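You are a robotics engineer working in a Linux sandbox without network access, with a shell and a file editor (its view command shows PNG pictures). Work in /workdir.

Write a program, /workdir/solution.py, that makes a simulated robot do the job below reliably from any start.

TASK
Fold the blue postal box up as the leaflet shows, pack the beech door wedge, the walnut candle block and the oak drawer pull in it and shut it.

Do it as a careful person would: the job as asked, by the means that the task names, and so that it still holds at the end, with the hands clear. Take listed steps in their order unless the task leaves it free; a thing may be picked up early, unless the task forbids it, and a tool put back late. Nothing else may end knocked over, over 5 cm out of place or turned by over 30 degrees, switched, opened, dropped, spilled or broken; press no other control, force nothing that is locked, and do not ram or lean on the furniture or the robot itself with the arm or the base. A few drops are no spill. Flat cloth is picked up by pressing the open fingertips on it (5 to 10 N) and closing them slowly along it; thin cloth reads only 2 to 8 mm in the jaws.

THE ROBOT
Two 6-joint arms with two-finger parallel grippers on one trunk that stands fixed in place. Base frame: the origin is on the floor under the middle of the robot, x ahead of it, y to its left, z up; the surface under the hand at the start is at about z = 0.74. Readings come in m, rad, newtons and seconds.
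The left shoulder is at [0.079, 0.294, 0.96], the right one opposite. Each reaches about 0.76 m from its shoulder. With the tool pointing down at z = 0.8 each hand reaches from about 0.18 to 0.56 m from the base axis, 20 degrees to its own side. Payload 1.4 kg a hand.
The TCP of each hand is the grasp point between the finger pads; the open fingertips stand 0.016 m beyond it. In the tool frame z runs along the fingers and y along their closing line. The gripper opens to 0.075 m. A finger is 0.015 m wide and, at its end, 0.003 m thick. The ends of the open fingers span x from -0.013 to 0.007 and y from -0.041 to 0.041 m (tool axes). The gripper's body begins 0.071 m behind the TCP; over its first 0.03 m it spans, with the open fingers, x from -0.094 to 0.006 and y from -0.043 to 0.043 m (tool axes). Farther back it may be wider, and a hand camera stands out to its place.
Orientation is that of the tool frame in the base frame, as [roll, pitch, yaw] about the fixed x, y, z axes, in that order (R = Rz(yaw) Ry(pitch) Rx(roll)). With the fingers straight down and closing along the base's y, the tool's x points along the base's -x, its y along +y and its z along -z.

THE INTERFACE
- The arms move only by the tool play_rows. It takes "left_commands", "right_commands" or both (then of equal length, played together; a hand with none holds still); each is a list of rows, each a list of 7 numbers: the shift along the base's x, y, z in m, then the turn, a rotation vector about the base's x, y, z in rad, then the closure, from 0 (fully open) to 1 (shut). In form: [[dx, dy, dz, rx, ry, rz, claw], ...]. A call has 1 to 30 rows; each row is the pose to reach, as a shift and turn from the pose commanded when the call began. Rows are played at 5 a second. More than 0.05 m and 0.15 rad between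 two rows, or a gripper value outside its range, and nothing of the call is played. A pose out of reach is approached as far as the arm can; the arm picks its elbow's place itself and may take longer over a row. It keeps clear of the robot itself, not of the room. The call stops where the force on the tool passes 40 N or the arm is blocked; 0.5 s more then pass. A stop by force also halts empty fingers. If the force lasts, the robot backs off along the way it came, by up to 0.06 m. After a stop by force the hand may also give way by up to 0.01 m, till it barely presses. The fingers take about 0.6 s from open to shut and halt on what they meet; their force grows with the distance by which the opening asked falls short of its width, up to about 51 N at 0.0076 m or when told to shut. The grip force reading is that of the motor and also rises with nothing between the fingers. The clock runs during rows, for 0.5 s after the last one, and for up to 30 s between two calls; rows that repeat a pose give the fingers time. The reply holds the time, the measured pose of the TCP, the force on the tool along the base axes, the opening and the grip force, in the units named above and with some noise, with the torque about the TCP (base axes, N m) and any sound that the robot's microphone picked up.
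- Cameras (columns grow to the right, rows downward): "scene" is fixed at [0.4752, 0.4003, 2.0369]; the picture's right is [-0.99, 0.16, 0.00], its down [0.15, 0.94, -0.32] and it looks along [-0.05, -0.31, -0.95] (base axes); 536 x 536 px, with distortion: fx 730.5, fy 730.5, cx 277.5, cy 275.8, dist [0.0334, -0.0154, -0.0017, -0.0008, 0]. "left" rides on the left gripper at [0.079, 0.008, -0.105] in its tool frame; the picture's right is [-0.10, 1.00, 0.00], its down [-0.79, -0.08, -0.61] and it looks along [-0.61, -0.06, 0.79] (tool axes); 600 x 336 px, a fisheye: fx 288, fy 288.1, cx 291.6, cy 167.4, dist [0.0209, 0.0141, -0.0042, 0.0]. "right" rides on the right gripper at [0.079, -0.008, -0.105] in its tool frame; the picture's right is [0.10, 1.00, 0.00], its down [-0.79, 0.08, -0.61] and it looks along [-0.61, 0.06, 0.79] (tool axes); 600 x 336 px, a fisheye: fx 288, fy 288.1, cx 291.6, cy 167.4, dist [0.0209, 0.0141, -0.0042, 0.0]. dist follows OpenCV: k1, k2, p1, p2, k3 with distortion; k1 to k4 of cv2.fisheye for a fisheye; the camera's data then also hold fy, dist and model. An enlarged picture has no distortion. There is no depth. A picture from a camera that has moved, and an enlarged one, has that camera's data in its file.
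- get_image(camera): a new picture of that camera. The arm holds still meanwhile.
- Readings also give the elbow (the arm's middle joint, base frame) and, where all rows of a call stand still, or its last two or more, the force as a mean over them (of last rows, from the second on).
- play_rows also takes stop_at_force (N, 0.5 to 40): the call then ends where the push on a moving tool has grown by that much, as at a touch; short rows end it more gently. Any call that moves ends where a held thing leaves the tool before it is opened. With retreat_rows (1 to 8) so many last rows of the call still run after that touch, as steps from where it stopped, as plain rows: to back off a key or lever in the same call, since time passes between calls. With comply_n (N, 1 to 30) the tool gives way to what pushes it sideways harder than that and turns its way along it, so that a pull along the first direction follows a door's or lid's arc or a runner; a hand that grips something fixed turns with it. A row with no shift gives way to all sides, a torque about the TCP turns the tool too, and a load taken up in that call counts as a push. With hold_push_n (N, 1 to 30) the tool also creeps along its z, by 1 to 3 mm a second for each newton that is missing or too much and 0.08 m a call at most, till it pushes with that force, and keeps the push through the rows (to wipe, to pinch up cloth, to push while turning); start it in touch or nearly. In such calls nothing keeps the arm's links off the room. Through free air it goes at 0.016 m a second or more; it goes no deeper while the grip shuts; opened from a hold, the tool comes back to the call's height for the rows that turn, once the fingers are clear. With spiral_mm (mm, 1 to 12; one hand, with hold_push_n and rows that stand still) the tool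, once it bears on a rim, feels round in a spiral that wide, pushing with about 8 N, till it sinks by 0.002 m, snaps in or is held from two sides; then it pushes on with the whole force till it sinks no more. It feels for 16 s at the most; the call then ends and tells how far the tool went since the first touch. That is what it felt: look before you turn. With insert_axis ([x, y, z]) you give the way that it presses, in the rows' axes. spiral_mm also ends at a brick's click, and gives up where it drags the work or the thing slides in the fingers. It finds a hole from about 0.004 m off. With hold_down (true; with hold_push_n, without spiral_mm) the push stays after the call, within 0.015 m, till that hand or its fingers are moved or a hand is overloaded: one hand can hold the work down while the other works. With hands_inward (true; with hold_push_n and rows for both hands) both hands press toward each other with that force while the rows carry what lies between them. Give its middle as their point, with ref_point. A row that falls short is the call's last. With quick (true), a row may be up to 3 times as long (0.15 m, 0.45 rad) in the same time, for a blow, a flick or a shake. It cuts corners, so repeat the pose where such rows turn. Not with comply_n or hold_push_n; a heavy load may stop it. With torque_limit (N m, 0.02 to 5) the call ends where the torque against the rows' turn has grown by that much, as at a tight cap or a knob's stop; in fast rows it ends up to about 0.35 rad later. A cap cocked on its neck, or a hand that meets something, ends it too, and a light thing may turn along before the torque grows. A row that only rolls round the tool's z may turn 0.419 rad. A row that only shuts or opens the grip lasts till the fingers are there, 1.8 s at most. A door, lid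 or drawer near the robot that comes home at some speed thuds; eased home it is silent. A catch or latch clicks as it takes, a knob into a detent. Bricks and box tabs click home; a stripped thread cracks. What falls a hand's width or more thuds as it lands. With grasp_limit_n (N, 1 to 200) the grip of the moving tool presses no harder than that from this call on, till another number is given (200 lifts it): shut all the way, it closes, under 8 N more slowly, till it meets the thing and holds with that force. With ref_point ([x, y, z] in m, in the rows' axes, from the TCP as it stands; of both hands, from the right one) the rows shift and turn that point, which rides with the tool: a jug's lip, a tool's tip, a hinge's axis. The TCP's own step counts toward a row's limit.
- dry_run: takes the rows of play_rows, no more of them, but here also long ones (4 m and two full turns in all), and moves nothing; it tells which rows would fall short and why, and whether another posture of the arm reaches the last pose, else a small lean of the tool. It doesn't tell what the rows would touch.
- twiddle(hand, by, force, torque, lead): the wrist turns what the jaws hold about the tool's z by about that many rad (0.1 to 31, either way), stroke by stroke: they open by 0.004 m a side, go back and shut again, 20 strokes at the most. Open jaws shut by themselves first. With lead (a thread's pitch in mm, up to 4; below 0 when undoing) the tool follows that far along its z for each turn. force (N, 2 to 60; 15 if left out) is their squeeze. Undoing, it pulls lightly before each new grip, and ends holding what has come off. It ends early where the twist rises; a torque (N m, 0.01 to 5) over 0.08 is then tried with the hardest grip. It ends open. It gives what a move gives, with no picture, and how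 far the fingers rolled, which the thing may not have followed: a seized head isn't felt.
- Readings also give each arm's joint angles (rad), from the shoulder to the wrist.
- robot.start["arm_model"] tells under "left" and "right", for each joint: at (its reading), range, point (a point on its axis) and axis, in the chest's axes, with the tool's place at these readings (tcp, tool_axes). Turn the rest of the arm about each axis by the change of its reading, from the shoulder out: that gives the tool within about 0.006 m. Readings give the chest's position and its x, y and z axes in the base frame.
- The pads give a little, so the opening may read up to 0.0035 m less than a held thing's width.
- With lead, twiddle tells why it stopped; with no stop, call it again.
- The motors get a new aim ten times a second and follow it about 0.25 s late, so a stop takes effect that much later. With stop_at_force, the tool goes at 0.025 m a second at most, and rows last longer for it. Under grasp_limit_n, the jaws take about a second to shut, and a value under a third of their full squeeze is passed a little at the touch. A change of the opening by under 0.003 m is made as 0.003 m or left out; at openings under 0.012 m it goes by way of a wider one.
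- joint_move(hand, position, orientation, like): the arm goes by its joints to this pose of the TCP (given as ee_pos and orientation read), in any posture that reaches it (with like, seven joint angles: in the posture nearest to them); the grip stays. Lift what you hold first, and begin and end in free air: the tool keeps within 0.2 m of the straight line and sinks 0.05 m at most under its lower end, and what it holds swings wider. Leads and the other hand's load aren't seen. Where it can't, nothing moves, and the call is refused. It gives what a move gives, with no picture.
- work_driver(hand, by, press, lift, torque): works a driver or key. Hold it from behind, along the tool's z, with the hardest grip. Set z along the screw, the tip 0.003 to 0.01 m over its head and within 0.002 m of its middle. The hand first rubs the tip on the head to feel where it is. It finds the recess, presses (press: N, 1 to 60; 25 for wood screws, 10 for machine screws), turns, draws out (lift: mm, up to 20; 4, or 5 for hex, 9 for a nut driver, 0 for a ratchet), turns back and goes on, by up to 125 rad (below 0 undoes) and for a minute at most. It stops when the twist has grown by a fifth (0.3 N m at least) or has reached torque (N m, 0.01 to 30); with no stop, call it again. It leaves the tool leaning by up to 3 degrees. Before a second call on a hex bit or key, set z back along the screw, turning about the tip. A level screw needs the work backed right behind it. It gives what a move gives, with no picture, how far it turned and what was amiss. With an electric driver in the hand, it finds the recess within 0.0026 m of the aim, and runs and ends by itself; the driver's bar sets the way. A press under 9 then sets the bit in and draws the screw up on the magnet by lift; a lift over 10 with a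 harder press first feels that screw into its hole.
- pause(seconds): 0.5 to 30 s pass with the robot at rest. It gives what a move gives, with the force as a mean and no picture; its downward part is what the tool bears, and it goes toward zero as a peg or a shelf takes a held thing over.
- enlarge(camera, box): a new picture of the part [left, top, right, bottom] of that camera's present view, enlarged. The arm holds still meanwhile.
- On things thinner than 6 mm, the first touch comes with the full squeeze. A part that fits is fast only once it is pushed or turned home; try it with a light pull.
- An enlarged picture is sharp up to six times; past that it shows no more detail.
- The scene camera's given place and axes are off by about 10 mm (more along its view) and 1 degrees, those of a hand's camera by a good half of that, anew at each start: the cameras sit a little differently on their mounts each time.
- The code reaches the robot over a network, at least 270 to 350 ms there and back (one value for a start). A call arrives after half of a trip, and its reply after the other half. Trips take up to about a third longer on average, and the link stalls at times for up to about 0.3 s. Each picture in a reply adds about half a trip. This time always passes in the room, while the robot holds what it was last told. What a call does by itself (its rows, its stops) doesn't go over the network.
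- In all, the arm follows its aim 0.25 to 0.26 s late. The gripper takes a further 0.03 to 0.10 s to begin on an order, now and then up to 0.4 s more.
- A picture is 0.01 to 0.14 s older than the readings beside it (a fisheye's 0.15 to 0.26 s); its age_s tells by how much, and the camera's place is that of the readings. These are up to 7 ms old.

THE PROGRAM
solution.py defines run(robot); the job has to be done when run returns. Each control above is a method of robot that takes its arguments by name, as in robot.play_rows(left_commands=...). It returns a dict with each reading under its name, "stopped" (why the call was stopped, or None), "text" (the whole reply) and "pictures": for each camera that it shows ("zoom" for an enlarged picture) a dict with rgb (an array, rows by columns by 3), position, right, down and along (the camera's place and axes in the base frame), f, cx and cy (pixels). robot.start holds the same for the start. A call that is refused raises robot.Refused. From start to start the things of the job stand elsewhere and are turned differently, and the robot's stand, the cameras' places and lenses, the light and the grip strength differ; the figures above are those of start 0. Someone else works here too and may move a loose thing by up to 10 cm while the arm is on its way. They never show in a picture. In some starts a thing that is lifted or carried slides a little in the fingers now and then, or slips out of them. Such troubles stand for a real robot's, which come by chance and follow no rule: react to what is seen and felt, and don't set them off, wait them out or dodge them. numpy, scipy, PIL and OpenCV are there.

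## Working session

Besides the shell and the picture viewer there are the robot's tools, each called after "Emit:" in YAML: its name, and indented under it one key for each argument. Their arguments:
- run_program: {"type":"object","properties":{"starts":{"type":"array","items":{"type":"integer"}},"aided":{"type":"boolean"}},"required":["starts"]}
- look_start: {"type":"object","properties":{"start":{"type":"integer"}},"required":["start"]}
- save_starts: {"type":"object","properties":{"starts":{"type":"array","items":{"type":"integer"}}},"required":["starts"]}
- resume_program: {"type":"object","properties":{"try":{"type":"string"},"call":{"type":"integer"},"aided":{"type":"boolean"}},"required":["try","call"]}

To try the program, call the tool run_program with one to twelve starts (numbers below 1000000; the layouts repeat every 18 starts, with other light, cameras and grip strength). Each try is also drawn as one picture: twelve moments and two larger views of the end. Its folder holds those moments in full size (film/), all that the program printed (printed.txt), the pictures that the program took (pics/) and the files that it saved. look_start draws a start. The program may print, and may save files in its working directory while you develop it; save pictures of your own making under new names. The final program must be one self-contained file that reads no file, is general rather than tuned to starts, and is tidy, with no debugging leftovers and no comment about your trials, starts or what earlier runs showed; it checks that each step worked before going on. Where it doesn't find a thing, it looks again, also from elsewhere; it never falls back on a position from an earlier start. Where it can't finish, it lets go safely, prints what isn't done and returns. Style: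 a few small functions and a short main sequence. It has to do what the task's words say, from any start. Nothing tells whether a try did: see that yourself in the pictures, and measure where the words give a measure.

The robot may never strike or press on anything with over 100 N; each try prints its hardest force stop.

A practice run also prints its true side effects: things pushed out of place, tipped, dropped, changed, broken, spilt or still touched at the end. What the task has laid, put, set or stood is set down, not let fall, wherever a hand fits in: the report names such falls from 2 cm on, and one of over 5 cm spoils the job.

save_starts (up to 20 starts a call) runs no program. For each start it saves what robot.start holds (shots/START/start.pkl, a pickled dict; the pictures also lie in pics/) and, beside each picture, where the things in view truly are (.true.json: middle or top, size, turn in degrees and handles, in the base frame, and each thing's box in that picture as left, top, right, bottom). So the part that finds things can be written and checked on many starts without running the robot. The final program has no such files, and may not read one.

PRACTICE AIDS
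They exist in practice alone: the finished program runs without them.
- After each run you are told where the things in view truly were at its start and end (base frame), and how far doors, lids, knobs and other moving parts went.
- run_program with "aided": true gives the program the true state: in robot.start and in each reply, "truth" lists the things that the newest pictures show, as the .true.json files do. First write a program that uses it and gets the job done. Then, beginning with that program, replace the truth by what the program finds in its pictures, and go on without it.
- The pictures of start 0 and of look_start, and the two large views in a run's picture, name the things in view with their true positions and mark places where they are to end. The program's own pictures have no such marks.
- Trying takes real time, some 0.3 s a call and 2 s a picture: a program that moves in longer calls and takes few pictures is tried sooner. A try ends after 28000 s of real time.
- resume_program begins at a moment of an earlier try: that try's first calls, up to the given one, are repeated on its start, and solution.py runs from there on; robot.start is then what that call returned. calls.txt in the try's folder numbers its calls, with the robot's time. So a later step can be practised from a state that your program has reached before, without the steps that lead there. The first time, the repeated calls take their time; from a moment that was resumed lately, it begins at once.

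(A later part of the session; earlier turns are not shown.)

```bash
cd /workdir; cat src/a_base.py src/b_arm.py src/c_cam.py
```

```text
from collections import Counter, namedtuple
from contextlib import suppress
from copy import copy
from functools import partial
from itertools import dropwhile, product

import cv2
import numpy as np
from scipy.ndimage import map_coordinates
from scipy.optimize import least_squares
from scipy.spatial.transform import Rotation

TABLE = 0.74
CARD = 0.003
TIP = 0.018                      # where the fingertips touch, beyond the TCP
JAW = 0.075
X, Y, Z = np.eye(3)
rad = np.radians


class Failed(Exception):
    """A step of the job can't be done."""


# ---------------------------------------------------------------- poses

def turn(vector):
    return Rotation.from_rotvec(vector).as_matrix()


def turn_of(R):
    return Rotation.from_matrix(R).as_rotvec()


def about(axis, angle):
    """Rotations about the x, y or z axis (0, 1, 2) by an array of angles."""
    i, j = (axis + 1) % 3, (axis + 2) % 3
    R = np.zeros(np.shape(angle) + (3, 3))
    R[..., axis, axis] = 1
    R[..., i, i] = R[..., j, j] = np.cos(angle)
    R[..., j, i] = np.sin(angle)
    R[..., i, j] = -R[..., j, i]
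    return R


def pose(R=np.eye(3), p=np.zeros(3)):
    R, p = np.asarray(R, float), np.asarray(p, float)
    T = np.zeros(np.broadcast_shapes(R.shape[:-2], p.shape[:-1]) + (4, 4))
    T[..., :3, :3], T[..., :3, 3], T[..., 3, 3] = R, p, 1
    return T


def small_pose(x):
    return pose(turn(x[3:6]), x[:3])


def flat_pose(x, y, yaw):
    return pose(about(2, yaw), np.stack([x, y, TABLE + 0 * x], -1))


def raised(T, height):
    return pose(p=height * Z) @ T


def backed(T, by):
    return T @ pose(p=-by * Z)


def apply(T, points):
    return np.asarray(points) @ np.swapaxes(T[..., :3, :3], -1, -2) + (T[..., None, :3, 3] if T.ndim > 2 else T[:3, 3])


def unit(v):
    return v / np.linalg.norm(v, axis=-1, keepdims=True)


def heading(angle):
    return np.stack([np.cos(angle), np.sin(angle), 0 * angle], -1)


def azimuth(v):
    return np.arctan2(v[..., 1], v[..., 0])


def wrap(angle):
    return (angle + np.pi) % (2 * np.pi) - np.pi


def upright(yaw):
    """Fingers down, with the camera's side of the hand toward the heading yaw."""
    return about(2, yaw) @ np.diag([1.0, -1.0, -1.0])


def leaning(yaw, toward, lean):
    """As upright, with the hand's top leant toward a heading."""
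    return about(2, toward) @ about(1, lean) @ upright(yaw - toward)


def wrench(push, R=np.eye(3)):
    """A force followed by a torque (none, if only a force is given), turned by R."""
    push = np.asarray(push, float)
    return np.concatenate([push[..., :3] @ R.T, push[..., 3:] @ R.T if push.shape[-1] > 3 else 0 * push], -1)


inv = np.linalg.inv


# ---------------------------------------------------------------- arms

JOINTS = [0, 1, 3, 4, 5, 6]
# Spread of an arm's unknowns: joint zeros, foot pose, camera pose, play, sag and the links' lengths.
ARM_SPREAD = np.array([[.02, .03, .03, .04, .04, .04], [.007] * 3 + [.012] * 3,
                       [.005, .005, .01] + [.008] * 3, [.002] * 6, [0, .01, .01, .01, .01, 0], [.001, .003, .003, .001, 0, 0]])
PLAY = -0.002
# In rad: each joint's friction, its growth with the load (N m), and the sag with that load.
FRICTION = np.array([[8.2, 8, 6, 11.5, 12, 12.7], [0, 2.1, 2.3, 4, 13, 0], [0, -0.4, -0.6, 0, 0, 0]]) / 1e3
STIFFNESS = np.array([80.0, 80, 80, 10, 10, 10])    # of the joints, N m / rad


class Arm:
    """One arm: its kinematics, their measured errors, and the friction of its joints."""
    load = np.zeros((0, 4))      # balls that fill what the hand carries

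    def __init__(self, start, side):
        model = start["arm_model"][side]
        point, axes = np.array(model["point"])[JOINTS], np.array(model["tool_axes"])
        self.side, self.sign = side, np.sign(model["axis"][0][2])
        self.range = np.array(model["range"])[JOINTS]
        self.q = np.array(model["at"])[JOINTS]
        self.foot = np.r_[point[0, :2], point[1, 2]] + start["chest position"]
        wrist = point[5] + axes[2] * (axes[2] @ (point[4] - point[5]))
        self.links = np.linalg.norm([np.r_[(point[1] - point[0])[:2], 0], point[2] - point[1],
                                     point[3] - point[2], wrist - point[3]], axis=1)
        self.crook = self.q[1] + self.q[2] - np.arccos(unit(point[3] - point[2])[2])
        self.reach = axes @ (model["tcp"] - wrist) + TIP * Z
        seen = camera_pose(start["pictures"][side])
        self.mount = inv(self.read(self.q)) @ seen
        outward = np.sign(self.foot[1])      # at rest the arm swings out, the farther if the scene camera looks past it
        self.aside = outward * (1.55 if outward * start["pictures"]["scene"]["position"][1] > 0.55 else 0.75)
        self.error = 0 * ARM_SPREAD
        self.aim, self.goal = self.q.copy(), self.q.copy()
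        self.way = np.zeros(6)
        self.claw, self.width, self.force, self.push = 0.0, JAW, np.zeros(3), np.zeros(6)

    def skeleton(self, q, longer=0):
        """Shoulder, elbow, forearm's end and wrist, and the tool's axes, for joint angles q."""
        swing = about(2, self.sign * q[..., 0])
        pitch = np.cumsum(q[..., 1:4], -1)
        angles = np.concatenate([np.full_like(q[..., :1], np.pi / 2), pitch - [0, self.crook, 0]], -1)
        bones = np.stack([np.sin(angles), 0 * angles, np.cos(angles)], -1) * (self.links + longer)[:, None]
        R = (swing @ about(1, pitch[..., 2]) @ about(0, self.sign * (q[..., 4] - np.pi / 2))
             @ about(2, self.sign * q[..., 5]))
        return np.cumsum(bones, -2) @ np.swapaxes(swing, -1, -2) + self.foot, R

    def read(self, q, longer=0):
        """The fingertips' pose as the motors have it."""
        points, R = self.skeleton(q, longer)
        return pose(R, points[..., 3, :] + R @ self.reach)

    def bend(self, q, way, error):
        """How far the joints truly stand from their readings."""
        pitch = np.cumsum(q[..., 1:4], -1) - [0, self.crook, 0]
        lever = np.sin(pitch)
        load = np.stack([0 * q[..., 0], lever[..., 0] + lever[..., 1], lever[..., 1], lever[..., 2],
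                         (q[..., 4] - np.pi / 2) * np.cos(pitch[..., 2]), 0 * q[..., 0]], -1)
        return error[0] + (error[3] + PLAY) * way + error[4] * load

    def footing(self, error):
        return pose(p=self.foot) @ small_pose(error[1]) @ pose(p=-self.foot)

    def tip(self, q=None, way=None, error=None):
        """The fingertips' true pose."""
        q, way = (self.q, self.way) if q is None else (q, 0 if way is None else way)
        error = self.error if error is None else error
        return self.footing(error) @ self.read(q + self.bend(q, way, error), error[5, :4])

    def camera(self, q=None, way=None):
        return self.tip(q, way) @ self.mount @ small_pose(self.error[2])

    def solve(self, T):
        """Joint readings for true fingertip poses, and how far inside their ranges they stay."""
        T = inv(self.footing(self.error)) @ T
        wrist = T[..., :3, 3] - T[..., :3, :3] @ self.reach - self.foot
        swing = azimuth(wrist)
        M = about(2, -swing) @ T[..., :3, :3]
        pitch = np.arctan2(M[..., 0, 2], M[..., 2, 2]) % (2 * np.pi)
        out, upper, fore, last = self.links + self.error[5, :4]
        r = np.hypot(wrist[..., 0], wrist[..., 1]) - out - last * np.sin(pitch)
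        h = wrist[..., 2] - last * np.cos(pitch)
        cosine = (r * r + h * h - upper ** 2 - fore ** 2) / (2 * upper * fore)
        elbow = np.arccos(np.clip(cosine, -1, 1))
        shoulder = np.arctan2(r, h) - np.arctan2(fore * np.sin(elbow), upper + fore * np.cos(elbow))
        q = np.stack([self.sign * swing, shoulder, elbow + self.crook, pitch - shoulder - elbow - self.crook,
                      np.pi / 2 - self.sign * np.arcsin(np.clip(M[..., 1, 2], -1, 1)),
                      self.sign * np.arctan2(M[..., 1, 0], M[..., 1, 1])], -1)
        q = q - self.bend(q - self.error[0], 0, self.error)
        return q, self.margin(q) - 5 * np.maximum(cosine - 1, 0)

    def margin(self, q):
        """How far joint angles stay inside their ranges, and from a stretched elbow."""
        inside = np.minimum(q - self.range[:, 0], self.range[:, 1] - q).min(-1)
        return np.minimum(inside, q[..., 2] - self.crook - 0.3)

    def strain(self, q, push):
        """How far the aims must lie beyond the joints for the fingertips to give a force and a torque."""
        T, nudged = self.read(q)[..., None, :, :], self.read(q[..., None, :] + 1e-5 * np.eye(6))
        spin = (nudged[..., :3, :3] @ np.swapaxes(T[..., :3, :3], -1, -2))[..., [2, 0, 1], [1, 2, 0]]
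        levers = np.concatenate([nudged[..., :3, 3] - T[..., :3, 3], spin], -1) / 1e-5
        return (levers * wrench(push)[..., None, :]).sum(-1) / STIFFNESS

    def lag(self, q, way):
        """How far the joints stay behind their aims: their friction grows with the weight they bear."""
        points, R = self.skeleton(q)
        out = heading(self.sign * q[0])
        shoulder, elbow, fore, wrist = points @ out
        hand = wrist + 0.07 * R[:, 2] @ out
        forearm = 9.8 * (hand - elbow) + 7.8 * (fore - elbow)
        load = np.array([0, forearm + 29.4 * (elbow - shoulder), forearm, 9.8 * (hand - fore),
                         0.7 * R[:, 2] @ np.cross(Z, out), 0])
        return way * (FRICTION[0] + FRICTION[1] * np.abs(load)) + FRICTION[2] * load

    def aims(self, path):
        """Motor aims that make the joints follow a path in spite of their friction."""
        at, aims = self.goal, []
        for q in path:
            moved = np.abs(q - at) > 0.0015
            self.way = np.where(moved, np.sign(q - at), self.way)
            at = np.where(moved, q, at)
            aims.append(q + self.lag(q, self.way) - (self.error[3] + PLAY) * self.way)
        return np.array(aims)

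    def nudged(self, q):
        """Aims for a small correction of an arm that stands free."""
        short = q - (self.error[3] + PLAY) * self.way - self.q
        way = np.where(np.abs(short) > 0.0025, np.sign(short), 0)
        back = self.q + 0.5 * short + 0.9 * self.lag(q, way)
        aim = np.where(way == 0, self.aim, np.where(way == self.way, self.aim + 0.9 * short, back))
        self.way = np.where(way == 0, self.way, way)
        return aim

    def rows(self, aims, claws):
        tcp = self.read(np.vstack([self.aim, aims])) @ pose(p=-TIP * Z)
        turns = turn_of(tcp[1:, :3, :3] @ tcp[0, :3, :3].T)
        return np.c_[tcp[1:, :3, 3] - tcp[0, :3, 3], turns, claws].tolist()

    def rest(self):
        """After a stop the motors aim at where the joints are."""
        self.aim, self.goal, self.push = self.q.copy(), self.q.copy(), np.zeros(6)

    def take(self, reply):
        if self.side + "_joint angles" in reply:
            self.q = np.array(reply[self.side + "_joint angles"])[JOINTS]
            self.width = reply[self.side + "_grip_width"]
            self.force = np.array(reply[self.side + "_force"])


# ---------------------------------------------------------------- cameras

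def camera_pose(picture):
    axes = np.array([picture["right"], picture["down"], picture["along"]]).T
    return pose(Rotation.from_matrix(axes).as_matrix(), picture["position"])


def project(picture, T, points):
    """Pixels of points for the picture's camera standing at T."""
    p = (points - T[:3, 3]) @ T[:3, :3]
    k, model = picture.get("dist"), picture.get("model")
    x, y = p[..., 0] / np.maximum(p[..., 2], 1e-3), p[..., 1] / np.maximum(p[..., 2], 1e-3)
    if model == "fisheye":
        r = np.hypot(p[..., 0], p[..., 1]) + 1e-12
        t = np.minimum(np.arctan2(r, p[..., 2]), 1.6)
        s = t * np.polyval([k[3], k[2], k[1], k[0], 1], t * t) / r
        x, y = p[..., 0] * s, p[..., 1] * s
    elif k is not None:
        r2 = np.minimum(x * x + y * y, 1.0)
        s = np.polyval([k[4], k[1], k[0], 1], r2)
        x, y = (x * s + 2 * k[2] * x * y + k[3] * (r2 + 2 * x * x),
                y * s + k[2] * (r2 + 2 * y * y) + 2 * k[3] * x * y)
    return np.stack([picture["f"] * x + picture["cx"], picture.get("fy", picture["f"]) * y + picture["cy"]], -1)


def sample(image, pixels):
    return map_coordinates(image, [pixels[..., 1], pixels[..., 0]], order=1, cval=np.nan)


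def ramp(values, low, high):
    return np.clip((values - low) / (high - low), 0, 1)


def blurred(image, by):
    return cv2.GaussianBlur(image, (0, 0), by)


class View:
    """A picture's colours, the true pose of its camera, and the doubt of that pose (m, rad)."""

    def __init__(self, picture, T, doubt=(0.002, 0.005)):
        self.picture, self.T, self.doubt = picture, T, doubt
        r, g, b = self.colours = cv2.split(blurred(picture["rgb"].astype(np.float32), 0.7))
        self.blue, self.hue = b - r, (b - r) / (b + r + 30)
        self.card = ramp(self.hue, 0.13, 0.22) - ramp(self.hue, -0.03, -0.1)      # 1 on blue, -1 on wood, 0 on grey
        self.yellow, self.brown = (g - b) / (g + b + 200), 100 * (r - g) / (g + 30) ** 2

    def read(self, image, points):
        return sample(image, project(self.picture, self.T, points))

    def grain(self, points):
        """The size of a pixel at some points."""
        return np.linalg.norm(points - self.T[:3, 3], axis=-1) / self.picture["f"]

    def across(self, points, along, outward):
        """The way out over edges, square to them and to the line of sight."""
        across = unit(np.cross(points - self.T[:3, 3], along))
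        return across * np.sign((across * outward).sum(-1, keepdims=True))
```

```bash
cd /workdir; cat src/f_move.py src/i_bench.py src/n_main.py
```

```text
# ---------------------------------------------------------------- moving

def between(A, B, fractions):
    s = np.asarray(fractions)[:, None]
    return pose(turn(s * turn_of(B[:3, :3] @ A[:3, :3].T)) @ A[:3, :3], A[:3, 3] + s * (B[:3, 3] - A[:3, 3]))


def timed(poses, forces, speed):
    """Poses a row apart along a way through the given ones, and their places among those.

    A repeated pose lasts a row, and a force is built up gently."""
    lengths = [max(np.linalg.norm(B[:3, 3] - A[:3, 3]) / speed, np.linalg.norm(turn_of(B[:3, :3] @ A[:3, :3].T))
                   / min(0.55, 8 * speed), 0.2 * np.allclose(A, B), 1e-6) for A, B in zip(poses, poses[1:])]
    marks = np.r_[0, np.cumsum(np.maximum(lengths, np.diff(np.sqrt(np.linalg.norm(forces, axis=1) + 1)) / 2.5))]
    steps = np.r_[np.ones(int(np.ceil(marks[-1] * 5 - 0.4))), 0.4]
    times = np.cumsum(steps) / steps.sum() * marks[-1]
    places = np.interp(times, marks, np.arange(len(poses)))
    legs = np.minimum(places.astype(int), len(lengths) - 1)
    return np.array([between(poses[k], poses[k + 1], [s - k])[0] for k, s in zip(legs, places)]), places


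def resampled(values, places):
    return np.array([np.interp(places, np.arange(len(values)), column) for column in np.transpose(values)]).T


class Hands:
    """Both arms, moved in true coordinates."""

    def __init__(self, robot):
        self.robot = robot
        self.arms = self.left, self.right = Arm(robot.start, "left"), Arm(robot.start, "right")
        self.clicks, self.astray = 0, set()

    def take(self, reply):
        for arm in self.arms:
            arm.take(reply)
            if reply.get("stopped"):
                arm.rest()
        if reply.get("stopped") or "out of reach" in reply["text"]:
            self.astray = set(self.arms)
        self.clicks += str(reply.get("heard", "")).count("click")
        return reply

    def play(self, paths, claws=None, pushes=None, **options):
        """Plays joint paths, a row for each entry, for one arm or both."""
        count = max(len(path) for path in paths.values())
        plans = {}
        for arm, path in paths.items():
            index = np.minimum(np.arange(count), len(path) - 1)
            path = np.asarray(path)[index]
            push = np.broadcast_to((pushes or {}).get(arm, 0.0), (index[-1] + 1, 6))[index]
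            aims = np.clip(arm.aims(path) + arm.strain(path, push), *(arm.range + [.004, -.004]).T)
            arm.goal, arm.push = path[-1], push[-1]
            plans[arm] = np.c_[aims, np.broadcast_to((claws or {}).get(arm, arm.claw), index[-1] + 1)[index].clip(0, 1)]
        return self.send(plans, **options)

    def send(self, plans, **options):
        plans = spaced(plans)
        for first in range(0, len(next(iter(plans.values()))), 30):
            part = {arm: plan[first:first + 30] for arm, plan in plans.items()}
            rows = {arm.side + "_commands": arm.rows(plan[:, :6], plan[:, 6]) for arm, plan in part.items()}
            reply = self.robot.play_rows(**rows, **options)
            for arm, plan in part.items():
                arm.aim, arm.claw = plan[-1, :6], plan[-1, 6]
            if self.take(reply)["stopped"]:
                break
        return reply

    def line(self, arm, poses, speed=0.12, width=None, push=np.zeros(3), rest=1, hold=0, **options):
        """Takes the fingertips along straight lines through poses, with an opening and a push at each.

        With hold, the other hand presses down that hard, and against the push."""
        claw = arm.claw if width is None else 1 - np.asarray(width) / JAW
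        extras = np.c_[np.broadcast_to(claw, len(poses)), np.broadcast_to(wrench(push), (len(poses), 6))]
        extras = np.vstack([np.r_[arm.claw, arm.push], extras])
        steps, places = timed([arm.tip(arm.goal), *poses], extras[:, 1:4], speed)
        (path, margin), extras = arm.solve(steps), resampled(extras, places)
        if margin[-1] < -0.02:
            raise Failed("a hand can't reach")
        index = np.minimum(np.arange(len(path) + rest), len(path) - 1)
        paths, pushes = {arm: path[index]}, {arm: extras[index, 1:]}
        if hold:
            other = self.other(arm)
            paths[other], pushes[other] = other.goal + 0 * paths[arm], wrench(pushes[arm][:, :3] * [-0.6, -0.6, 0] - hold * Z)
        return self.play(paths, {arm: extras[index, 0]}, pushes, **options)

    def together(self, ends):
        """Takes both hands at once along short lines, each to a pose with an opening and a push."""
        shares = np.array([0.2, 0.4, 0.6, 0.8, 1, 1])
        return self.play({arm: arm.solve(between(arm.tip(arm.goal), T, shares))[0] for arm, (T, _, _) in ends.items()},
                         {arm: 1 - width / JAW for arm, (_, width, _) in ends.items()},
                         {arm: arm.push + np.outer(shares, push - arm.push) for arm, (_, _, push) in ends.items()})

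    def grip(self, arm, width, **options):
        """Opens or shuts the fingers of a hand that stands still."""
        return self.send({arm: np.tile(np.r_[arm.aim, 1 - np.clip(width / JAW, 0, 1)], (2, 1))}, **options)

    def withdraw(self, arm, by):
        """Takes a hand back from what it touches."""
        T = arm.tip()
        self.line(arm, [T, raised(T, 0.005), backed(raised(T, 0.005), by)], 0.1)

    def swing(self, ways, widths=None):
        """Takes arms through free air by their joints, together, through the given joint angles."""
        ways = {arm: np.vstack([arm.goal, way]) for arm, way in ways.items()}
        fine = np.linspace(0, len(next(iter(ways.values()))) - 1, 121)
        seconds = 1e-6
        for arm, way in ways.items():
            T = arm.read(resampled(way, fine))
            seconds = np.maximum(seconds, np.maximum(
                np.linalg.norm(np.diff(T[:, :3, 3], axis=0), axis=1) / 0.2,
                np.linalg.norm(turn_of(T[1:, :3, :3] @ np.swapaxes(T[:-1, :3, :3], 1, 2)), axis=1) / 0.65))
        steps = np.r_[0.6, np.ones(int(seconds.sum() * 5)), 0.5, 0.2, 0]
        places = np.interp(np.cumsum(steps) / steps.sum() * seconds.sum(), np.r_[0, np.cumsum(seconds)], fine)
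        reply = self.play({arm: resampled(way, places) for arm, way in ways.items()},
                          {arm: 1 - width / JAW for arm, width in (widths or {}).items()})
        if reply["stopped"] and "left the tool" not in reply["stopped"]:
            raise Failed("an arm was stopped on its way")
        for arm in ways:
            self.restate(arm)

    def restate(self, arm):
        """After a stop, tells a hand in free air its aim outright, as the rows only count on from the last one."""
        if arm in self.astray:
            T = arm.read(arm.aim) @ pose(p=-TIP * Z)
            self.take(self.robot.joint_move(hand=arm.side, position=T[:3, 3].tolist(), like=np.insert(arm.aim, 2, 0).tolist(),
                                            orientation=Rotation.from_matrix(T[:3, :3]).as_euler("xyz").tolist()))
            self.astray.discard(arm)

    def other(self, arm):
        return self.left if arm is self.right else self.right

    def settle(self, arm, T, within=0.001, tries=3):
        """Corrects the hand's place in free air till it is within so much of the pose."""
        for _ in range(tries):
            if np.linalg.norm(arm.tip()[:3, 3] - T[:3, 3]) < within:
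                break
            self.send({arm: np.tile(np.r_[arm.nudged(arm.solve(T)[0]), arm.claw], (2, 1))})

    def wait(self, seconds):
        self.take(self.robot.pause(seconds=seconds))

    def picture(self, camera):
        return self.take(self.robot.get_image(camera=camera))["pictures"][camera]

    def enlarged(self, box):
        return self.take(self.robot.enlarge(camera="scene", box=[int(edge) for edge in box]))["pictures"]["zoom"]


def spaced(plans):
    """Puts rows in between wherever a step would be too long for the robot."""
    plans = {arm: np.vstack([np.r_[arm.aim, arm.claw], plan]) for arm, plan in plans.items()}
    need = 0
    for arm, plan in plans.items():
        T = arm.read(plan[:, :6]) @ pose(p=-TIP * Z)
        need = np.maximum.reduce([need + 0 * plan[1:, 0], np.linalg.norm(np.diff(T[:, :3, 3], axis=0), axis=1) / 0.047,
                                  np.linalg.norm(turn_of(T[1:, :3, :3] @ np.swapaxes(T[:-1, :3, :3], 1, 2)), axis=1) / 0.144])
    at = np.concatenate([k + np.arange(1, n + 1) / n for k, n in enumerate(need.astype(int) + 1)])
    return {arm: resampled(plan, at) for arm, plan in plans.items()}


# ---------------------------------------------------------------- the bench

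HOME = np.array([0.4, 0.0])      # where the middle of the blank is best worked on


def grown(block, by):
    return block[0], block[1] - by, block[2] + by


def item_block(name, T):
    return T, SIZES[name] * np.array([-0.5, -0.5, 0]), SIZES[name] * np.array([0.5, 0.5, 1])


class Bench:
    """The hands, and what is known of the things before them."""

    def __init__(self, robot):
        self.hands = Hands(robot)
        self.scene = np.eye(4)           # takes the scene camera's given pose to its true one
        self.box, self.guesses = Box(flat_pose(*TABLE_MIDDLE)), []      # guesses: angles that the next look may find
        self.locked = {}                 # angles of the creases that the folded walls hold fast
        self.bends = Counter()           # how often each panel was bent all the way
        self.items, self.packed = {}, {}                                # poses on the table, and in the box
        self.leaflet, self.table, self.mirrors = [], None, [1, -1]
        self.margin = 0.03               # round all things, for as long as the arms' errors aren't known
        self.rng, self.whim = np.random.default_rng(0), 0.001           # whim: how much chance has to say in a plan

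    def things(self, but=None):
        blocks = self.leaflet + [item_block(name, T) for name, T in self.items.items() if name != but]
        return [CHEST, COLUMN] + [grown(block, self.margin) for block in blocks]

    def contents(self):
        return [item_block(name, self.box.T @ T) for name, T in self.packed.items()]

    def scene_view(self, points=None, doubt=(0.003, 0.001)):
        """The scene camera's view, enlarged round some points if they are given."""
        picture = self.hands.robot.start["pictures"]["scene"]
        size = np.array(picture["rgb"].shape[1::-1])
        if points is None:
            picture = self.hands.picture("scene")
        else:
            pixels = project(picture, self.scene @ camera_pose(picture), points)
            half = np.clip(np.ptp(pixels, axis=0).max() / 2 + 12, 45, size.min() / 2)
            middle = np.clip((pixels.min(0) + pixels.max(0)) / 2, half, size - half)
            picture = self.hands.enlarged(np.r_[middle - half, middle + half])
        return View(picture, self.scene @ camera_pose(picture), doubt)

    def hand_view(self, arm):
        self.hands.restate(arm)
        return View(self.hands.picture(arm.side), arm.camera(), (0.0007, 0.003))

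    def expect(self, name, likely, low, high):
        """Tells the next look at what angle a crease is likely to rest, and between which ones for sure."""
        self.box.angles[name] = likely
        self.guesses = [{name: angle} for angle in np.arange(max(low, 0), high, 0.002 / min(depth(name) * len(family(name)), 0.12))]

    def look(self, arm=None):
        """Finds the box's place and angles anew, above all as a hand in free air sees them; gives how far it has moved."""
        views = [self.hand_view(arm)] if arm else []
        views.append(self.scene_view(apply(self.box.T, self.box.corners())))
        box, share = track(views, self.box, self.guesses, self.locked)
        if share < 0.45:
            views.append(self.scene_view())
            rough = find_box(views, self.box, place_of(self.box.T), [0.15, 0.15, rad(48)])
            box, share = max([(box, share)] + [track(views, rough, self.guesses, self.locked) for _ in [rough] if rough], key=lambda found: found[1])
        if share < 0.2:
            raise Failed("the box isn't to be seen")
        moved = np.abs(apply(inv(self.box.T) @ box.T, self.box.corners()) - self.box.corners()).max()
        self.box, self.guesses = box, []
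        return moved

    def travel(self, poses, widths=None):
        """Takes hands through free air to poses, or to joint angles."""
        goals = {arm: arm.solve(T)[0] if np.ndim(T) == 2 else T for arm, T in poses.items()}
        self.hands.swing(route(self.hands.arms, goals, widths or {}, self.things(), self.box.blocks(), self.rng), widths)

    def stand_by(self):
        self.travel({arm: standby(arm) for arm in self.hands.arms})

    def let_go(self):
        """Takes both hands back from whatever they touch, and out of the way."""
        for arm in self.hands.arms:
            if arm.tip()[2, 3] < TABLE + 0.12:
                self.hands.grip(arm, arm.width + 0.012, grasp_limit_n=200)
                with suppress(Failed):
                    self.hands.withdraw(arm, HOVER)
        self.stand_by()

    def plan_at(self, T, task):
        """The best plan for a task with the box standing at T."""
        return choose(self.hands.arms, Box(T, self.box.angles), self.things(), self.table, task)

    def free_ways(self, starts, ends, slack=0.001):
        """Whether the box can slide in a straight line from each of some places (x, y, yaw) to the other."""
        edges = apply(flat_pose(*np.linspace(starts, ends, 9).T), self.box.edges())
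        clear = np.array([gaps((edges, 0.01), [grown(block, -0.01 * (X + Y))]).min(-1) for block in self.things()])
        return (clear >= np.minimum(clear[..., :1], [0] + [0.015] * 7 + [0.025]) - slack).all((0, -1))

    def places(self):
        """Where the box can slide to, what speaks against each place, and the first stop on the way there."""
        here = place_of(self.box.T)
        spots = np.r_[HOME, here[2]] + grid([0.14, 0.27, rad(72)], [0.02, 0.03, rad(12)])
        spots = spots[inside(self.table, apply(flat_pose(*spots.T), self.box.corners(["floor"]))).min(-1) > 0]
        spots = spots[gaps((apply(flat_pose(*spots.T), self.box.corners()), 0), self.things()).min(-1) > 0.015]
        direct = self.free_ways(here, spots)
        stops, ways = spots.copy(), np.where(direct, np.linalg.norm((spots - here) * [1, 1, 0.2], axis=1), np.inf)
        for k in self.rng.permutation(np.flatnonzero(direct))[:12]:
            onward = 0.15 + ways[k] + np.linalg.norm((spots - spots[k]) * [1, 1, 0.2], axis=1)
            better = np.flatnonzero(onward < ways)
            better = better[self.free_ways(spots[k], spots[better])]
            stops[better], ways[better] = spots[k], onward[better]
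        T, stops, ways = (values[ways < np.inf] for values in (flat_pose(*spots.T), flat_pose(*stops.T), ways))
        astray = np.linalg.norm(apply(T, [0.04 * Y])[:, 0, :2] - HOME, axis=1) + 0.2 * np.abs(T[:, 0, 1])
        return T, 0.025 * (ways + astray - astray.min(initial=1)), stops

    def better_place(self, task, room, enough):
        """Where the box is worth sliding next for a task that has so much room now, or None."""
        places, costs, stops = self.places()
        best = min(room + 0.003, enough) - 0.02 * (room < 0), None
        hope = np.minimum(hopes(self.hands.arms, places, self.table, task.works), 0.014) - costs
        for k in np.argsort(-hope)[:50]:
            if hope[k] < best[0] + 0.002:
                break
            there = self.plan_at(places[k], task).room
            if there > room + 0.002 and min(there, 0.014) - costs[k] > best[0]:
                best = min(there, 0.014) - costs[k], stops[k]
        return best[1]

    def plan(self, task):
        """The best plan for a task, if need be after the box is slid to a better place."""
        task = task._replace(works=[work._replace(cost=work.cost + self.rng.uniform(0, self.whim)) for work in task.works])
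        plan = self.plan_at(self.box.T, task)
        for enough in np.minimum(task.enough, [1, 0.001, 0.001, 0.001]):
            log("plan", task.moving[:1], plan.room, describe(plan))
            if plan.room >= enough or (place := self.better_place(task, plan.room, enough)) is None:
                break
            slide(self, place)
            plan = self.plan_at(self.box.T, task)
        if plan.room < -0.006:
            raise Failed("the hands have no room")
        return plan

    def begin(self, plan, gap=0):
        """Brings the working hand to its start, and has the other one press the card down or keep away."""
        arm, other, first = plan.arm, self.hands.other(plan.arm), plan.work.strokes[0]
        aside = standby(other) if plan.hold is None else backed(self.box.T @ plan.hold, HOVER)
        self.travel({arm: self.box.T @ first.poses[0], other: aside}, {arm: first.widths[0], other: gap})
        if self.look(arm) > 0.03:
            raise Failed("the box has been moved")
        if plan.hold is not None:
            down = self.box.T @ plan.hold
            self.hands.line(other, [raised(backed(down, 0.004), 0.005), down, down, down], 0.06, push=np.outer([0, -1, -5, -10], Z))

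    def do(self, arm, s, **options):
        """Makes a stroke; one that ends in free air is taken to its end even after a stop."""
        poses = self.box.T @ s.poses
        reply = self.hands.line(arm, poses, s.speed, s.widths, wrench(s.pushes, self.box.T[:3, :3]), **options)
        if reply["stopped"] and not s.pushes[-1].any():
            self.hands.line(arm, [arm.tip(), poses[-1]], s.speed, s.widths[-1], **options)

    def do_both(self, strokes):
        """Takes both hands at once to the ends of their strokes."""
        self.hands.together({arm: (self.box.T @ s.poses[-1], s.widths[-1], wrench(s.pushes[-1], self.box.T[:3, :3]))
                             for arm, s in strokes.items()})

    def place(self, arm, name, side=0):
        """Where a hand's fingertips are in the frame of a crease: their middle, or the inner (-1) or outer (1) one."""
        T = inv(self.box.T @ self.box.crease(name)) @ arm.tip()
        return T[:3, 3] + side * T[:3, 1] * np.sign(T[0, 1]) * arm.width / 2 - corner_drop(T[:3, :3]) * Z

    def end(self, plan):
        """Has the holding hand let go, and looks at what has come of the work."""
        if plan.hold is not None:
            self.hands.withdraw(self.hands.other(plan.arm), HOVER)
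        self.look(plan.arm)


def box_grips(bench):
    """Ways to take the box along, by a wall or by pressing on its floor: the fingertips' pose, opening and push."""
    box, grips = bench.box, []
    turns = [upright(yaw) @ about(1, pitch) for yaw in (np.pi / 2, -np.pi / 2) for pitch in rad([0, 25, -25])]
    for wall in ("side+", "side-"):
        if box.angles[wall] > rad(70):
            grips += [(box.crease(wall) @ pose(R, arc(0.033, box.angles[wall], along)[0]), 0.028, 0, wall)
                      for R in turns for along in (0, 0.04, -0.04)]
    if not grips:
        grips = [(pose(about(2, yaw) @ R, [u, v, CARD + corner_drop(R)]), 0.06, 13, "floor")
                 for R in turns for yaw in rad([0, 45, 90, 135]) for u, v in ((0, 0), (0.04, 0), (-0.04, 0), (0, 0.04))]
    return [(T, width, press) for T, width, press, held in grips
            if gaps(hand_balls(width, box.T @ T), box.blocks(set(PANELS) - {held}) + bench.contents()).min() > 0.001]


def slide(bench, goal):
    """Slides the box to another place, unless a look shows that something has got in the way."""
    def way():
        return inv(bench.box.T) @ between(bench.box.T, goal, np.linspace(0, 1, 7))
    review(bench)
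    here, works = place_of(bench.box.T), []
    if not bench.free_ways(here, here + wrap(place_of(goal) - here), 0.005):
        return
    for grip, width, press in box_grips(bench):
        poses = np.array([raised(grip, 0.05), *(way() @ grip), raised(way()[-1] @ grip, 0.05)])
        works.append(Work([Stroke(poses, np.full(9, width), wrench(np.outer([0] + [-press] * 7 + [0], Z)), 0.08)],
                          None, None, 0.002 * abs(grip[2, 0]), (grip, width, press)))
    plan = bench.plan(Task(works, NAMES, enough=-1))
    hands, arm, (grip, width, press) = bench.hands, plan.arm, plan.work.how
    bench.begin(plan)
    poses = bench.box.T @ way() @ grip
    hands.line(arm, [raised(poses[0], 0.005), poses[0], poses[0]], 0.07, push=np.outer([0, 0.2, 1], -press * Z))
    if not press:
        hands.grip(arm, 0, grasp_limit_n=15)
    bench.box.T = goal
    hands.line(arm, poses, 0.07, push=press * (0.25 * unit(poses[-1, :3, 3] - poses[0, :3, 3] + 0.01 * Z) - Z))
    hands.grip(arm, width, grasp_limit_n=200)
    hands.withdraw(arm, 0.05)
    bench.look(arm)


# ---------------------------------------------------------------- the job

STEPS = [("finding the things", calibrate),
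         ("folding the side walls up", lambda bench: fold_each(bench, ["side+", "side-"], nip_task, nip_up)),
         ("folding the ears in", lambda bench: fold_each(bench, [name for name in NAMES if kind(name) == "ear"], ear_task, fold_ear)),
         ("folding the front wall up", raise_front),
         ("rolling the inner wall in", roll_front),
         ("folding the wings and the flap up", lambda bench: fold_each(bench, ["wing+", "wing-", "flap"], nip_task, nip_up)),
         ("folding the back wall up", raise_back),
         ("packing the drawer pull", partial(pack, "oak")),
         ("packing the door wedge", partial(pack, "beech")),
         ("packing the candle block", partial(pack, "walnut")),
         ("shutting the lid", shut_lid)]


def attempt(bench, step, tries=5):
    """Does a step; where it goes wrong, lets go, looks again and starts it over. Tells whether it got done."""
    for k in range(tries):
        bench.whim = 0.012 if k else 0.001
        try:
            if k:
                bench.let_go()
            if k and step is not calibrate:
                bench.look()
            step(bench)
            return True
        except (Failed, bench.hands.robot.Refused) as trouble:
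            print(trouble)
    return False


def run(robot):
    bench = Bench(robot)
    left = list(dropwhile(lambda step: attempt(bench, step[1]), STEPS))
    with suppress(Failed, robot.Refused):
        bench.let_go()
    print("Not done: " + ", ".join(what for what, _ in left) if left else "The box is folded, packed and shut.")
```

```bash
cd /workdir; cat src/dev.py; cat src/j_setup.py
```

```text
# ---------------------------------------------------------------- DEV
import pickle, time, os, traceback
np.set_printoptions(precision=3, suppress=True, linewidth=220)
_DEV = dict(calls=0, t=0.0, truth={}, last=None, G=None, seen=set(), help=False, dump=True, notes=True, t0=time.time())
def log(*a):
    line = f"[{_DEV['calls']} {_DEV['t']:.0f}s] " + " ".join(f"{x:.3f}" if isinstance(x, float) else str(x) for x in a)
    with open("log.txt", "a") as f: f.write(line + "\n")
_NAMES = {'right side':'side+','left side':'side-','right front ear':'front ear+','left front ear':'front ear-','right back ear':'back ear+','left back ear':'back ear-',
 'front wall':'front','wall top':'rim','inner wall':'inner','back wall':'back','lid':'lid','lid flap':'flap','right lid wing':'wing+','left lid wing':'wing-'}
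class Spy:
    def __init__(s, robot):
        s.r = robot; s.start = robot.start; s.Refused = robot.Refused; s.note(robot.start)
    def note(s, r):
        _DEV['t'] = r.get('t', _DEV['t']); _DEV['last'] = {k: v for k, v in r.items() if k != 'pictures'}
        _DEV['seen'] = set()
        for t in r.get('truth') or []:
            n = t['name'].replace('blue postal box ', ''); n = _NAMES.get(n, n); _DEV['truth'][n] = t; _DEV['seen'].add(n)
    def __getattr__(s, n):
        def f(**k):
            if _DEV['t'] - _DEV.get('step_t', 0) > 520: raise RuntimeError('dev cap')
            try: r = getattr(s.r, n)(**k)
            except s.Refused as e: _DEV['calls'] += 1; log('REFUSED', n, e); raise
            _DEV['calls'] += 1; s.note(r)
            ex = [l for l in r['text'].split('\n') if not l.startswith(('left', 'right', 't:', 'taken', 'chest', 'stops so')) or 'short' in l]
            if any(ex) and n not in ('enlarge', 'get_image'): log('TEXT', ex)
            if n == 'joint_move': log('joint_move', k['hand'])
            return r
        return f
def tr(*names):
    T = _DEV['truth']; b = T.get('blue postal box')
    if not b: return ''
    now = {n: round(T[n]['now'], 1 if n in ('rim', 'inner') and T['inner']['now'] > 95 else None) for n in PANELS if n in T and 'inner' in T or n in T and n != 'rim'}; now['box'] = (*np.round(np.array(b['centre'][:2])*1e3).astype(int).tolist(), b['yaw'], b['tilt'])
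    old = _DEV.get('told', {}) if not names else {}; _DEV['told'] = now
    return " ".join(f"{n.replace(' ear','E')}={v}{'' if n in _DEV['seen'] or n == 'box' else '?'}" for n, v in now.items() if v != old.get(n, 0))
def true_box():
    T = _DEV['truth']; b = T['blue postal box']
    ang = {n: rad(T[n]['now']) for n in PANELS if n in T}
    x0 = np.r_[b['centre'][:2], rad(b['yaw'])]
    m = Box(np.eye(4), ang); P = [np.zeros(2)]; Q = [b['centre'][:2]]
    for n in PANELS:
        if n in T and n in _DEV['seen'] and 'pivot' in T[n] and n[:4] != 'wing' and 'ear' not in n and abs(m.crease(n)[2,3]) < .003:
            P.append(m.crease(n)[:2, 3]); Q.append(T[n]['pivot'][:2])
    P = np.c_[np.array(P), np.zeros(len(P))]
    x = least_squares(lambda x: np.r_[(apply(flat_pose(*x), P)[:, :2] - Q).ravel(), (x[2]-x0[2])*.05], x0).x
    return Box(flat_pose(*x), ang)
def true_items():
    G = np.eye(4) if _DEV['G'] is None else _DEV['G']
    return {n.split()[0]: G @ flat_pose(*t['centre'][:2], rad(t['yaw'])) for n, t in _DEV['truth'].items() if n.split()[0] in SIZES}
def keep(name, B):
    r = B.hands.robot; B.hands.robot = None
    pickle.dump((_DEV, B, {c: r.start['pictures'][c] for c in r.start['pictures']}), open(f"ck_{name}.pkl", "wb")); B.hands.robot = r
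    log("CHECKPOINT", name, "call", _DEV['calls'], 'real %.0f' % (time.time() - _DEV['t0']), tr(1))
class _U(pickle.Unpickler):
    def find_class(s, m, n):
        return globals()[n] if n in globals() and isinstance(globals()[n], type) and not m.startswith(('numpy', 'scipy')) else super().find_class(m, n)
def load(path, robot):
    d, B, pics = _U(open(path, "rb")).load(); _DEV.update({k: v for k, v in d.items() if k not in ('help', 'dump', 'notes', 't0')})
    for a in B.hands.arms: a.error = np.vstack([a.error, np.zeros((6 - len(a.error), 6))])
    B.bends = getattr(B, 'bends', Counter())
    B.locked = getattr(B, 'locked', ROLLED if B.box.angles['inner'] > 1.4 else {})
    B.hands.robot = Spy(robot); B.hands.robot.start = dict(robot.start, pictures=pics)
    return B
def publish():
    import sys, types
    m = types.ModuleType(Arm.__module__); m.__dict__.update(globals()); sys.modules[Arm.__module__] = m
def describe(plan):
    if plan.arm is None: return ''
    d=lambda T: "p%s cam %.0f lean %.0f to %.0f" % (np.round(T[:3,3]*1e3), np.degrees(azimuth(T[:3,0])), np.degrees(np.arccos(-T[2,2])), np.degrees(azimuth(-T[:3,2])))
    return plan.arm.side + ' ' + d(plan.work.strokes[0].poses[0]) + ('' if plan.hold is None else ' HOLD ' + d(plan.hold))
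def _note(B, arm, s):
    p = apply(inv(B.box.T), arm.tip()[:3, 3])
    F = inv(B.box.T) @ arm.tip(arm.q - .12 * (arm.aim - arm.q), arm.way)
    if _DEV['notes']: log('  at', np.round(p*1e3).astype(int), 'off', np.round((p - s.poses[-1][:3, 3])*1e3).astype(int), 'flex', np.round((F[:3, 3] - s.poses[-1][:3, 3])*1e3).astype(int),
        np.round(np.degrees(turn_of(F[:3, :3] @ s.poses[-1][:3, :3].T))).astype(int), 'F', np.round(arm.force @ B.box.T[:3, :3]).astype(int), 'w%.0f' % (arm.width*1e3), tr())
_do, _both, _look, _track, _fit_item, _slide, _calibrate = Bench.do, Bench.do_both, Bench.look, track, fit_item, slide, calibrate
def do_(B, arm, s, **k):
    r = _do(B, arm, s, **k); _note(B, arm, s); return r
def both_(B, strokes):
    _both(B, strokes)
    for arm, s in strokes.items(): _note(B, arm, s)
def raw(v): return (v.picture, v.T, v.doubt)
def truth_now():
    if 'blue postal box' not in _DEV['truth'] or _DEV['G'] is None: return None
    b = true_box(); return Box(_DEV['G'] @ b.T, b.angles)
def track(views, box, guesses, locked):
    t = time.process_time(); r = _track(views, box, guesses, locked)
    _DEV['tracked'] = ([raw(v) for v in views], box, guesses, r, time.process_time() - t); return r
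def look_(B, arm=None):
    _DEV['seen_any'] = set(); prior = B.box
    try: moved = _look(B, arm)
    finally:
        T = truth_now(); views, box, guesses, (got, share), secs = _DEV.pop('tracked')
        if _DEV['dump']: pickle.dump((views, box, guesses, T, _DEV['seen'], got, share), open('look_%04d.pkl' % _DEV['calls'], 'wb'))
    if T is None:
        log('look share %.2f moved %.0f' % (share, moved*1e3), ' '.join('%s=%.0f' % (n.replace(' ear','E'), np.degrees(a)) for n, a in B.box.angles.items() if abs(a - _DEV.get('shown', {}).get(n, 0)) > rad(2))); _DEV['shown'] = dict(B.box.angles)
        return moved
    e = place_of(inv(T.T) @ B.box.T); bad = {n: np.degrees(B.box.angles[n] - T.angles[n]) for n in NAMES[1:] if n in _DEV['seen']}
    far = np.abs(e * [1, 1, .1]).max() > .005 or any(abs(v) > (20 if n in ('rim', 'inner') else 8) for n, v in bad.items())
    log('LOOK' if far else 'look', 'share %.2f %.1fs moved %.0f err %.1f %.1f %.1f' % (share, secs, moved*1e3, e[0]*1e3, e[1]*1e3, np.degrees(e[2])),
        ' '.join('%s%+.0f' % (n.replace(' ear','E')+':', v) for n, v in bad.items() if abs(v) > (8 if n in ('rim', 'inner') else 2.5)), '|', tr())
    if far and _DEV['help']:
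        B.box = Box(T.T, B.box.angles | {n: T.angles[n] for n in bad})
        moved = np.abs(apply(inv(prior.T) @ T.T, prior.corners()) - prior.corners()).max()
    return moved
def fit_item(views, name, middle, span, taken=()):
    r = _fit_item(views, name, middle, span, taken); T = true_items().get(name)
    if _DEV['G'] is not None and (len(views) > 1 or views[0].picture['f'] > 1000):
        if _DEV['dump']: pickle.dump(([raw(v) for v in views], name, middle, span, taken, T, r), open('item_%04d.pkl' % _DEV['calls'], 'wb'))
        if T is not None: log('   item err', name, np.round(place_of(inv(T) @ r[0]) * [1e3, 1e3, 57.3]), [(t['centre'][2], t.get('tilt')) for n, t in _DEV['truth'].items() if n.startswith(name)])
    return r
_fit_arms = fit_arms
def fit_arms(tours, blank):
    if _DEV['dump']: pickle.dump((tours, blank), open('tours_%04d.pkl' % _DEV['calls'], 'wb'))
    return _fit_arms(tours, blank)
def slide(B, goal):
    log('SLIDE from', place_of(B.box.T) * [1, 1, 57.3], 'to', place_of(goal) * [1, 1, 57.3]); _DEV['slides'] = _DEV.get('slides', 0) + 1
    _slide(B, goal); log('slid', place_of(inv(goal) @ B.box.T) * [1e3, 1e3, 57.3])
Bench.do, Bench.do_both, Bench.look = do_, both_, look_
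_print = print
def print(*a): log('PRINT', *a)
def steps(B, first, last=99):
    for k, (what, step) in list(enumerate(STEPS))[first:last + 1]:
        log('STEP', k, what); _DEV['step_t'] = _DEV['t']
        if not attempt(B, step): log('FAILED', what); return False
        if k == 0 and 'blue postal box' in _DEV['truth']:
            _DEV['G'] = B.box.T @ inv(true_box().T); log('G', place_of(inv(true_box().T) @ B.box.T) * [1e3, 1e3, 57.3], {n: np.round(place_of(inv(true_items().get(n, T)) @ T) * [1e3, 1e3, 57.3]) for n, T in B.items.items()})
        keep(str(k), B)
    if last > 10: B.let_go(); B.hands.picture('scene'); log('DONE', tr(1))
    return True
def auto(robot, more=99, last=99):
    import glob, re
    if robot.start['t'] < 1: return steps(Bench(Spy(robot)), 0, min(more - 1, last))
    for f in sorted(glob.glob('/workdir/runs/*/log.txt'))[::-1]:
        for t, k in re.findall(r' (\d+)s\] CHECKPOINT (\d+)', open(f).read()):
            if abs(int(t) - robot.start['t']) < 3:
                path = f.replace('log.txt', 'ck_%s.pkl' % k); B = _U(open(path, 'rb')).load()[1]
                if all(np.abs(np.array(robot.start[a.side + '_joint angles'])[JOINTS] - a.q).max() < .01 for a in B.hands.arms):
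                    B = load(path, robot); log('RESUMED', path); return steps(B, int(k) + 1, min(int(k) + more, last))
    log('no checkpoint')
def run(robot):
    publish()
    try: main(robot)
    except Exception: log(traceback.format_exc()); _print(traceback.format_exc()[-400:])
def why(arm, T, width, push, things, panels):
    q, margin = arm.solve(T); aim = q + arm.strain(q, push)
    balls, aimed = arm_balls(arm, q, width), arm_balls(arm, aim, width)
    lim = np.minimum(q - arm.range[:, 0], arm.range[:, 1] - q)
    parts = dict(joint=(np.minimum.reduce([margin, arm.margin(aim), 2.25 - q[..., 2]]) - .03) / 10, card=np.minimum(gaps(balls, panels), over_table(balls))[..., TIPS:].min(-1) + .004,
        things=gaps(balls, things).min(-1) - .008, chest=gaps(aimed, [CHEST]).min(-1) - .008, give=(0.135 - np.linalg.norm(aimed[0][..., 0, :] - balls[0][..., 0, :], axis=-1)) / 2)
    k = min(parts, key=lambda k: parts[k].min()); i = parts[k].argmin()
    return '%s %.0f@%d%s' % (k, parts[k].min() * 1e3, i, ' j%d' % (lim[i].argmin() + 1 if lim[i].min() < .2 else 0) if k == 'joint' else '')
def whys(B, task, T=None, top=6):
    box = Box(B.box.T if T is None else T, B.box.angles); poses, widths, pushes = joined(task.works); out = []
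    for arm in B.hands.arms:
        for k, w in enumerate(task.works):
            out.append((why(arm, box.T @ poses[k], widths[k], wrench(pushes[k], box.T[:3, :3]), B.things(), box.blocks(set(PANELS) - set(task.moving))), arm.side[0], k))
    return sorted(out, key=lambda o: -float(o[0].split()[1].split('@')[0]))[:top]


# ---------------------------------------------------------------- finding everything

def closer(bench, view, points):
    """The scene camera's view enlarged round some points; a hand's view as it is."""
    return view if view.picture.get("model") == "fisheye" else bench.scene_view(points)


def spot(bench, name, view):
    """Looks for an item on the table, and closely at what seems to be it."""
    T = spot_item(view, name, [item_block(*item) for item in bench.items.items()] + bench.contents())
    if T is None:
        return False
    close = past_walls(closer(bench, view, apply(T, 2 * item_corners(name))), bench.box, T[:3, 3])
    T, (match,) = fit_item([close], name, place_of(T), [0.018, 0.018, np.pi])
    log("spot", name, place_of(T), match)
    if match > 0.35:
        bench.items[name] = T
    return match > 0.35


def review(bench):
    """Looks whether the items on the table still lie where they did, and else round about."""
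    bench.stand_by()
    for name, T in list(bench.items.items()):
        if not refit(bench, name):
            del bench.items[name]
            if not spot(bench, name, bench.scene_view()) or np.linalg.norm((bench.items[name] - T)[:3, 3]) > 0.13:
                bench.items[name] = T


def survey(bench):
    """Finds the blank, the leaflet and the items, with the arms out of the way."""
    view = bench.scene_view()
    bench.leaflet = find_leaflet(view) or bench.leaflet
    blank = find_box([view], Box(np.eye(4))) or find_box([bench.hand_view(arm) for arm in bench.hands.arms], Box(np.eye(4)))
    if blank is None or not bench.leaflet:
        raise Failed("the blank or the leaflet isn't to be seen")
    bench.box, bench.items = blank, {}
    for name in SIZES:
        spot(bench, name, view)
    feet = apply(bench.leaflet[0][0] @ inv(LEAFLET_FACE), [[x, y, 0] for x in (-0.21, 0.21) for y in (0, 0.15)])
    known = np.vstack([apply(blank.T, 0.8 * blank.corners()), feet, *(apply(T, item_corners(name)) for name, T in bench.items.items())])
    bench.table = find_table(view, known)


def viewpoints(bench, arm):
    """Joint angles from which a hand's camera sees much of the blank, each as unlike those before as can be."""
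    middle = (HOME + bench.box.T[:2, 3]) / 2
    places = np.r_[middle, TABLE + 0.11] + bench.rng.uniform(-1, 1, (2500, 3)) * [0.12, 0.2, 0.035]
    T = pose(leaning(*(bench.rng.uniform(0, 1, (2500, 3)) * [2 * np.pi, 2 * np.pi, 0.75]).T), places)
    q, middles, radii, room = elbow_room(arm, T, JAW, 0 * Z, bench.things(), [])
    other = bench.hands.other(arm)
    room = np.minimum(room, ball_gap((middles[0], radii), arm_balls(other, standby(other), JAW)) - 0.08)
    rim = apply(inv(T @ arm.mount) @ bench.box.T, EDGES[EDGES[:, 6] > 0, :3][::4])
    x, y = np.moveaxis(project(bench.hands.robot.start["pictures"][arm.side], np.eye(4), rim), -1, 0)
    seen = (np.abs(x - 300) < 270) & (y > 20) & (y < np.where(np.abs(x - 300) < 150, 150, 310)) & (rim[..., 2] > 0)
    sight = (seen / np.linalg.norm(rim, axis=-1).clip(0.25)).sum(1) * (room > 0.012)
    q = q[np.argsort(-sight)[:max((sight > 0.5 * sight.max()).sum(), 20)]]
    picked = [0]
    for _ in range(9):
        picked.append((np.abs(q[:, None] - q[picked]) * [2, 2, 2, 1, 1.5, 0.7]).sum(-1).min(1).argmax())
    return sorted(q[picked], key=lambda angles: angles[5])


def tour(bench, arm):
    """Pictures of the blank by a hand's camera, each with the joints' angles and the ways they came."""
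    other, shots = bench.hands.other(arm), []
    for q in viewpoints(bench, arm):
        bench.travel({arm: q} if shots else {arm: q, other: standby(other)}, {arm: JAW})
        shots.append((bench.hands.picture(arm.side), arm.q, arm.way))
    return shots


def sightings(arm, shots, blank):
    """Where an arm's camera stood for each shot that shows the blank, and where the fingertips are in its pictures."""
    sights = []
    for picture, q, way in shots:
        if sight := sight_blank(View(picture, arm.camera(q, way), (0.02, 0.08)), blank):
            sights.append((q, way, inv(blank.T) @ sight[0], sight[1]))
    if len(sights) < 6:
        raise Failed("a hand's camera doesn't find the blank")
    return sights, shots[0][0], fingertip_pixels(arm, [shot[0] for shot in shots])


def blank_in_scene(bench):
    """The blank's pose by the scene camera alone."""
    view = bench.scene_view(apply(bench.box.T, bench.box.corners()), (0.01, 0.02))
    sight = sight_blank(view, bench.box)
    if sight is None:
        raise Failed("the scene camera doesn't find the blank")
    return view.T @ inv(sight[0]) @ bench.box.T


def calibrate(bench):
    """Measures the errors of the arms and the cameras on views of the flat blank."""
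    bench.leaflet = find_leaflet(bench.scene_view())
    bench.stand_by()
    survey(bench)
    before = blank_in_scene(bench)
    tours = {arm: tour(bench, arm) for arm in bench.hands.arms}
    bench.stand_by()
    after = blank_in_scene(bench)
    blank = bench.box.T
    for _ in range(3):
        blank, errors, misfit = fit_arms({arm: sightings(arm, tours[arm], Box(blank)) for arm in tours}, place_of(blank))
        bench.hands.left.error, bench.hands.right.error = errors
    if misfit > 0.8 or np.abs(place_of(inv(before) @ after)).max() > 0.005:
        raise Failed("the views of the blank don't agree")
    bench.scene, bench.margin = blank @ inv(after) @ bench.scene, 0
    survey(bench)
    bench.box = Box(blank)
    bench.look()
```

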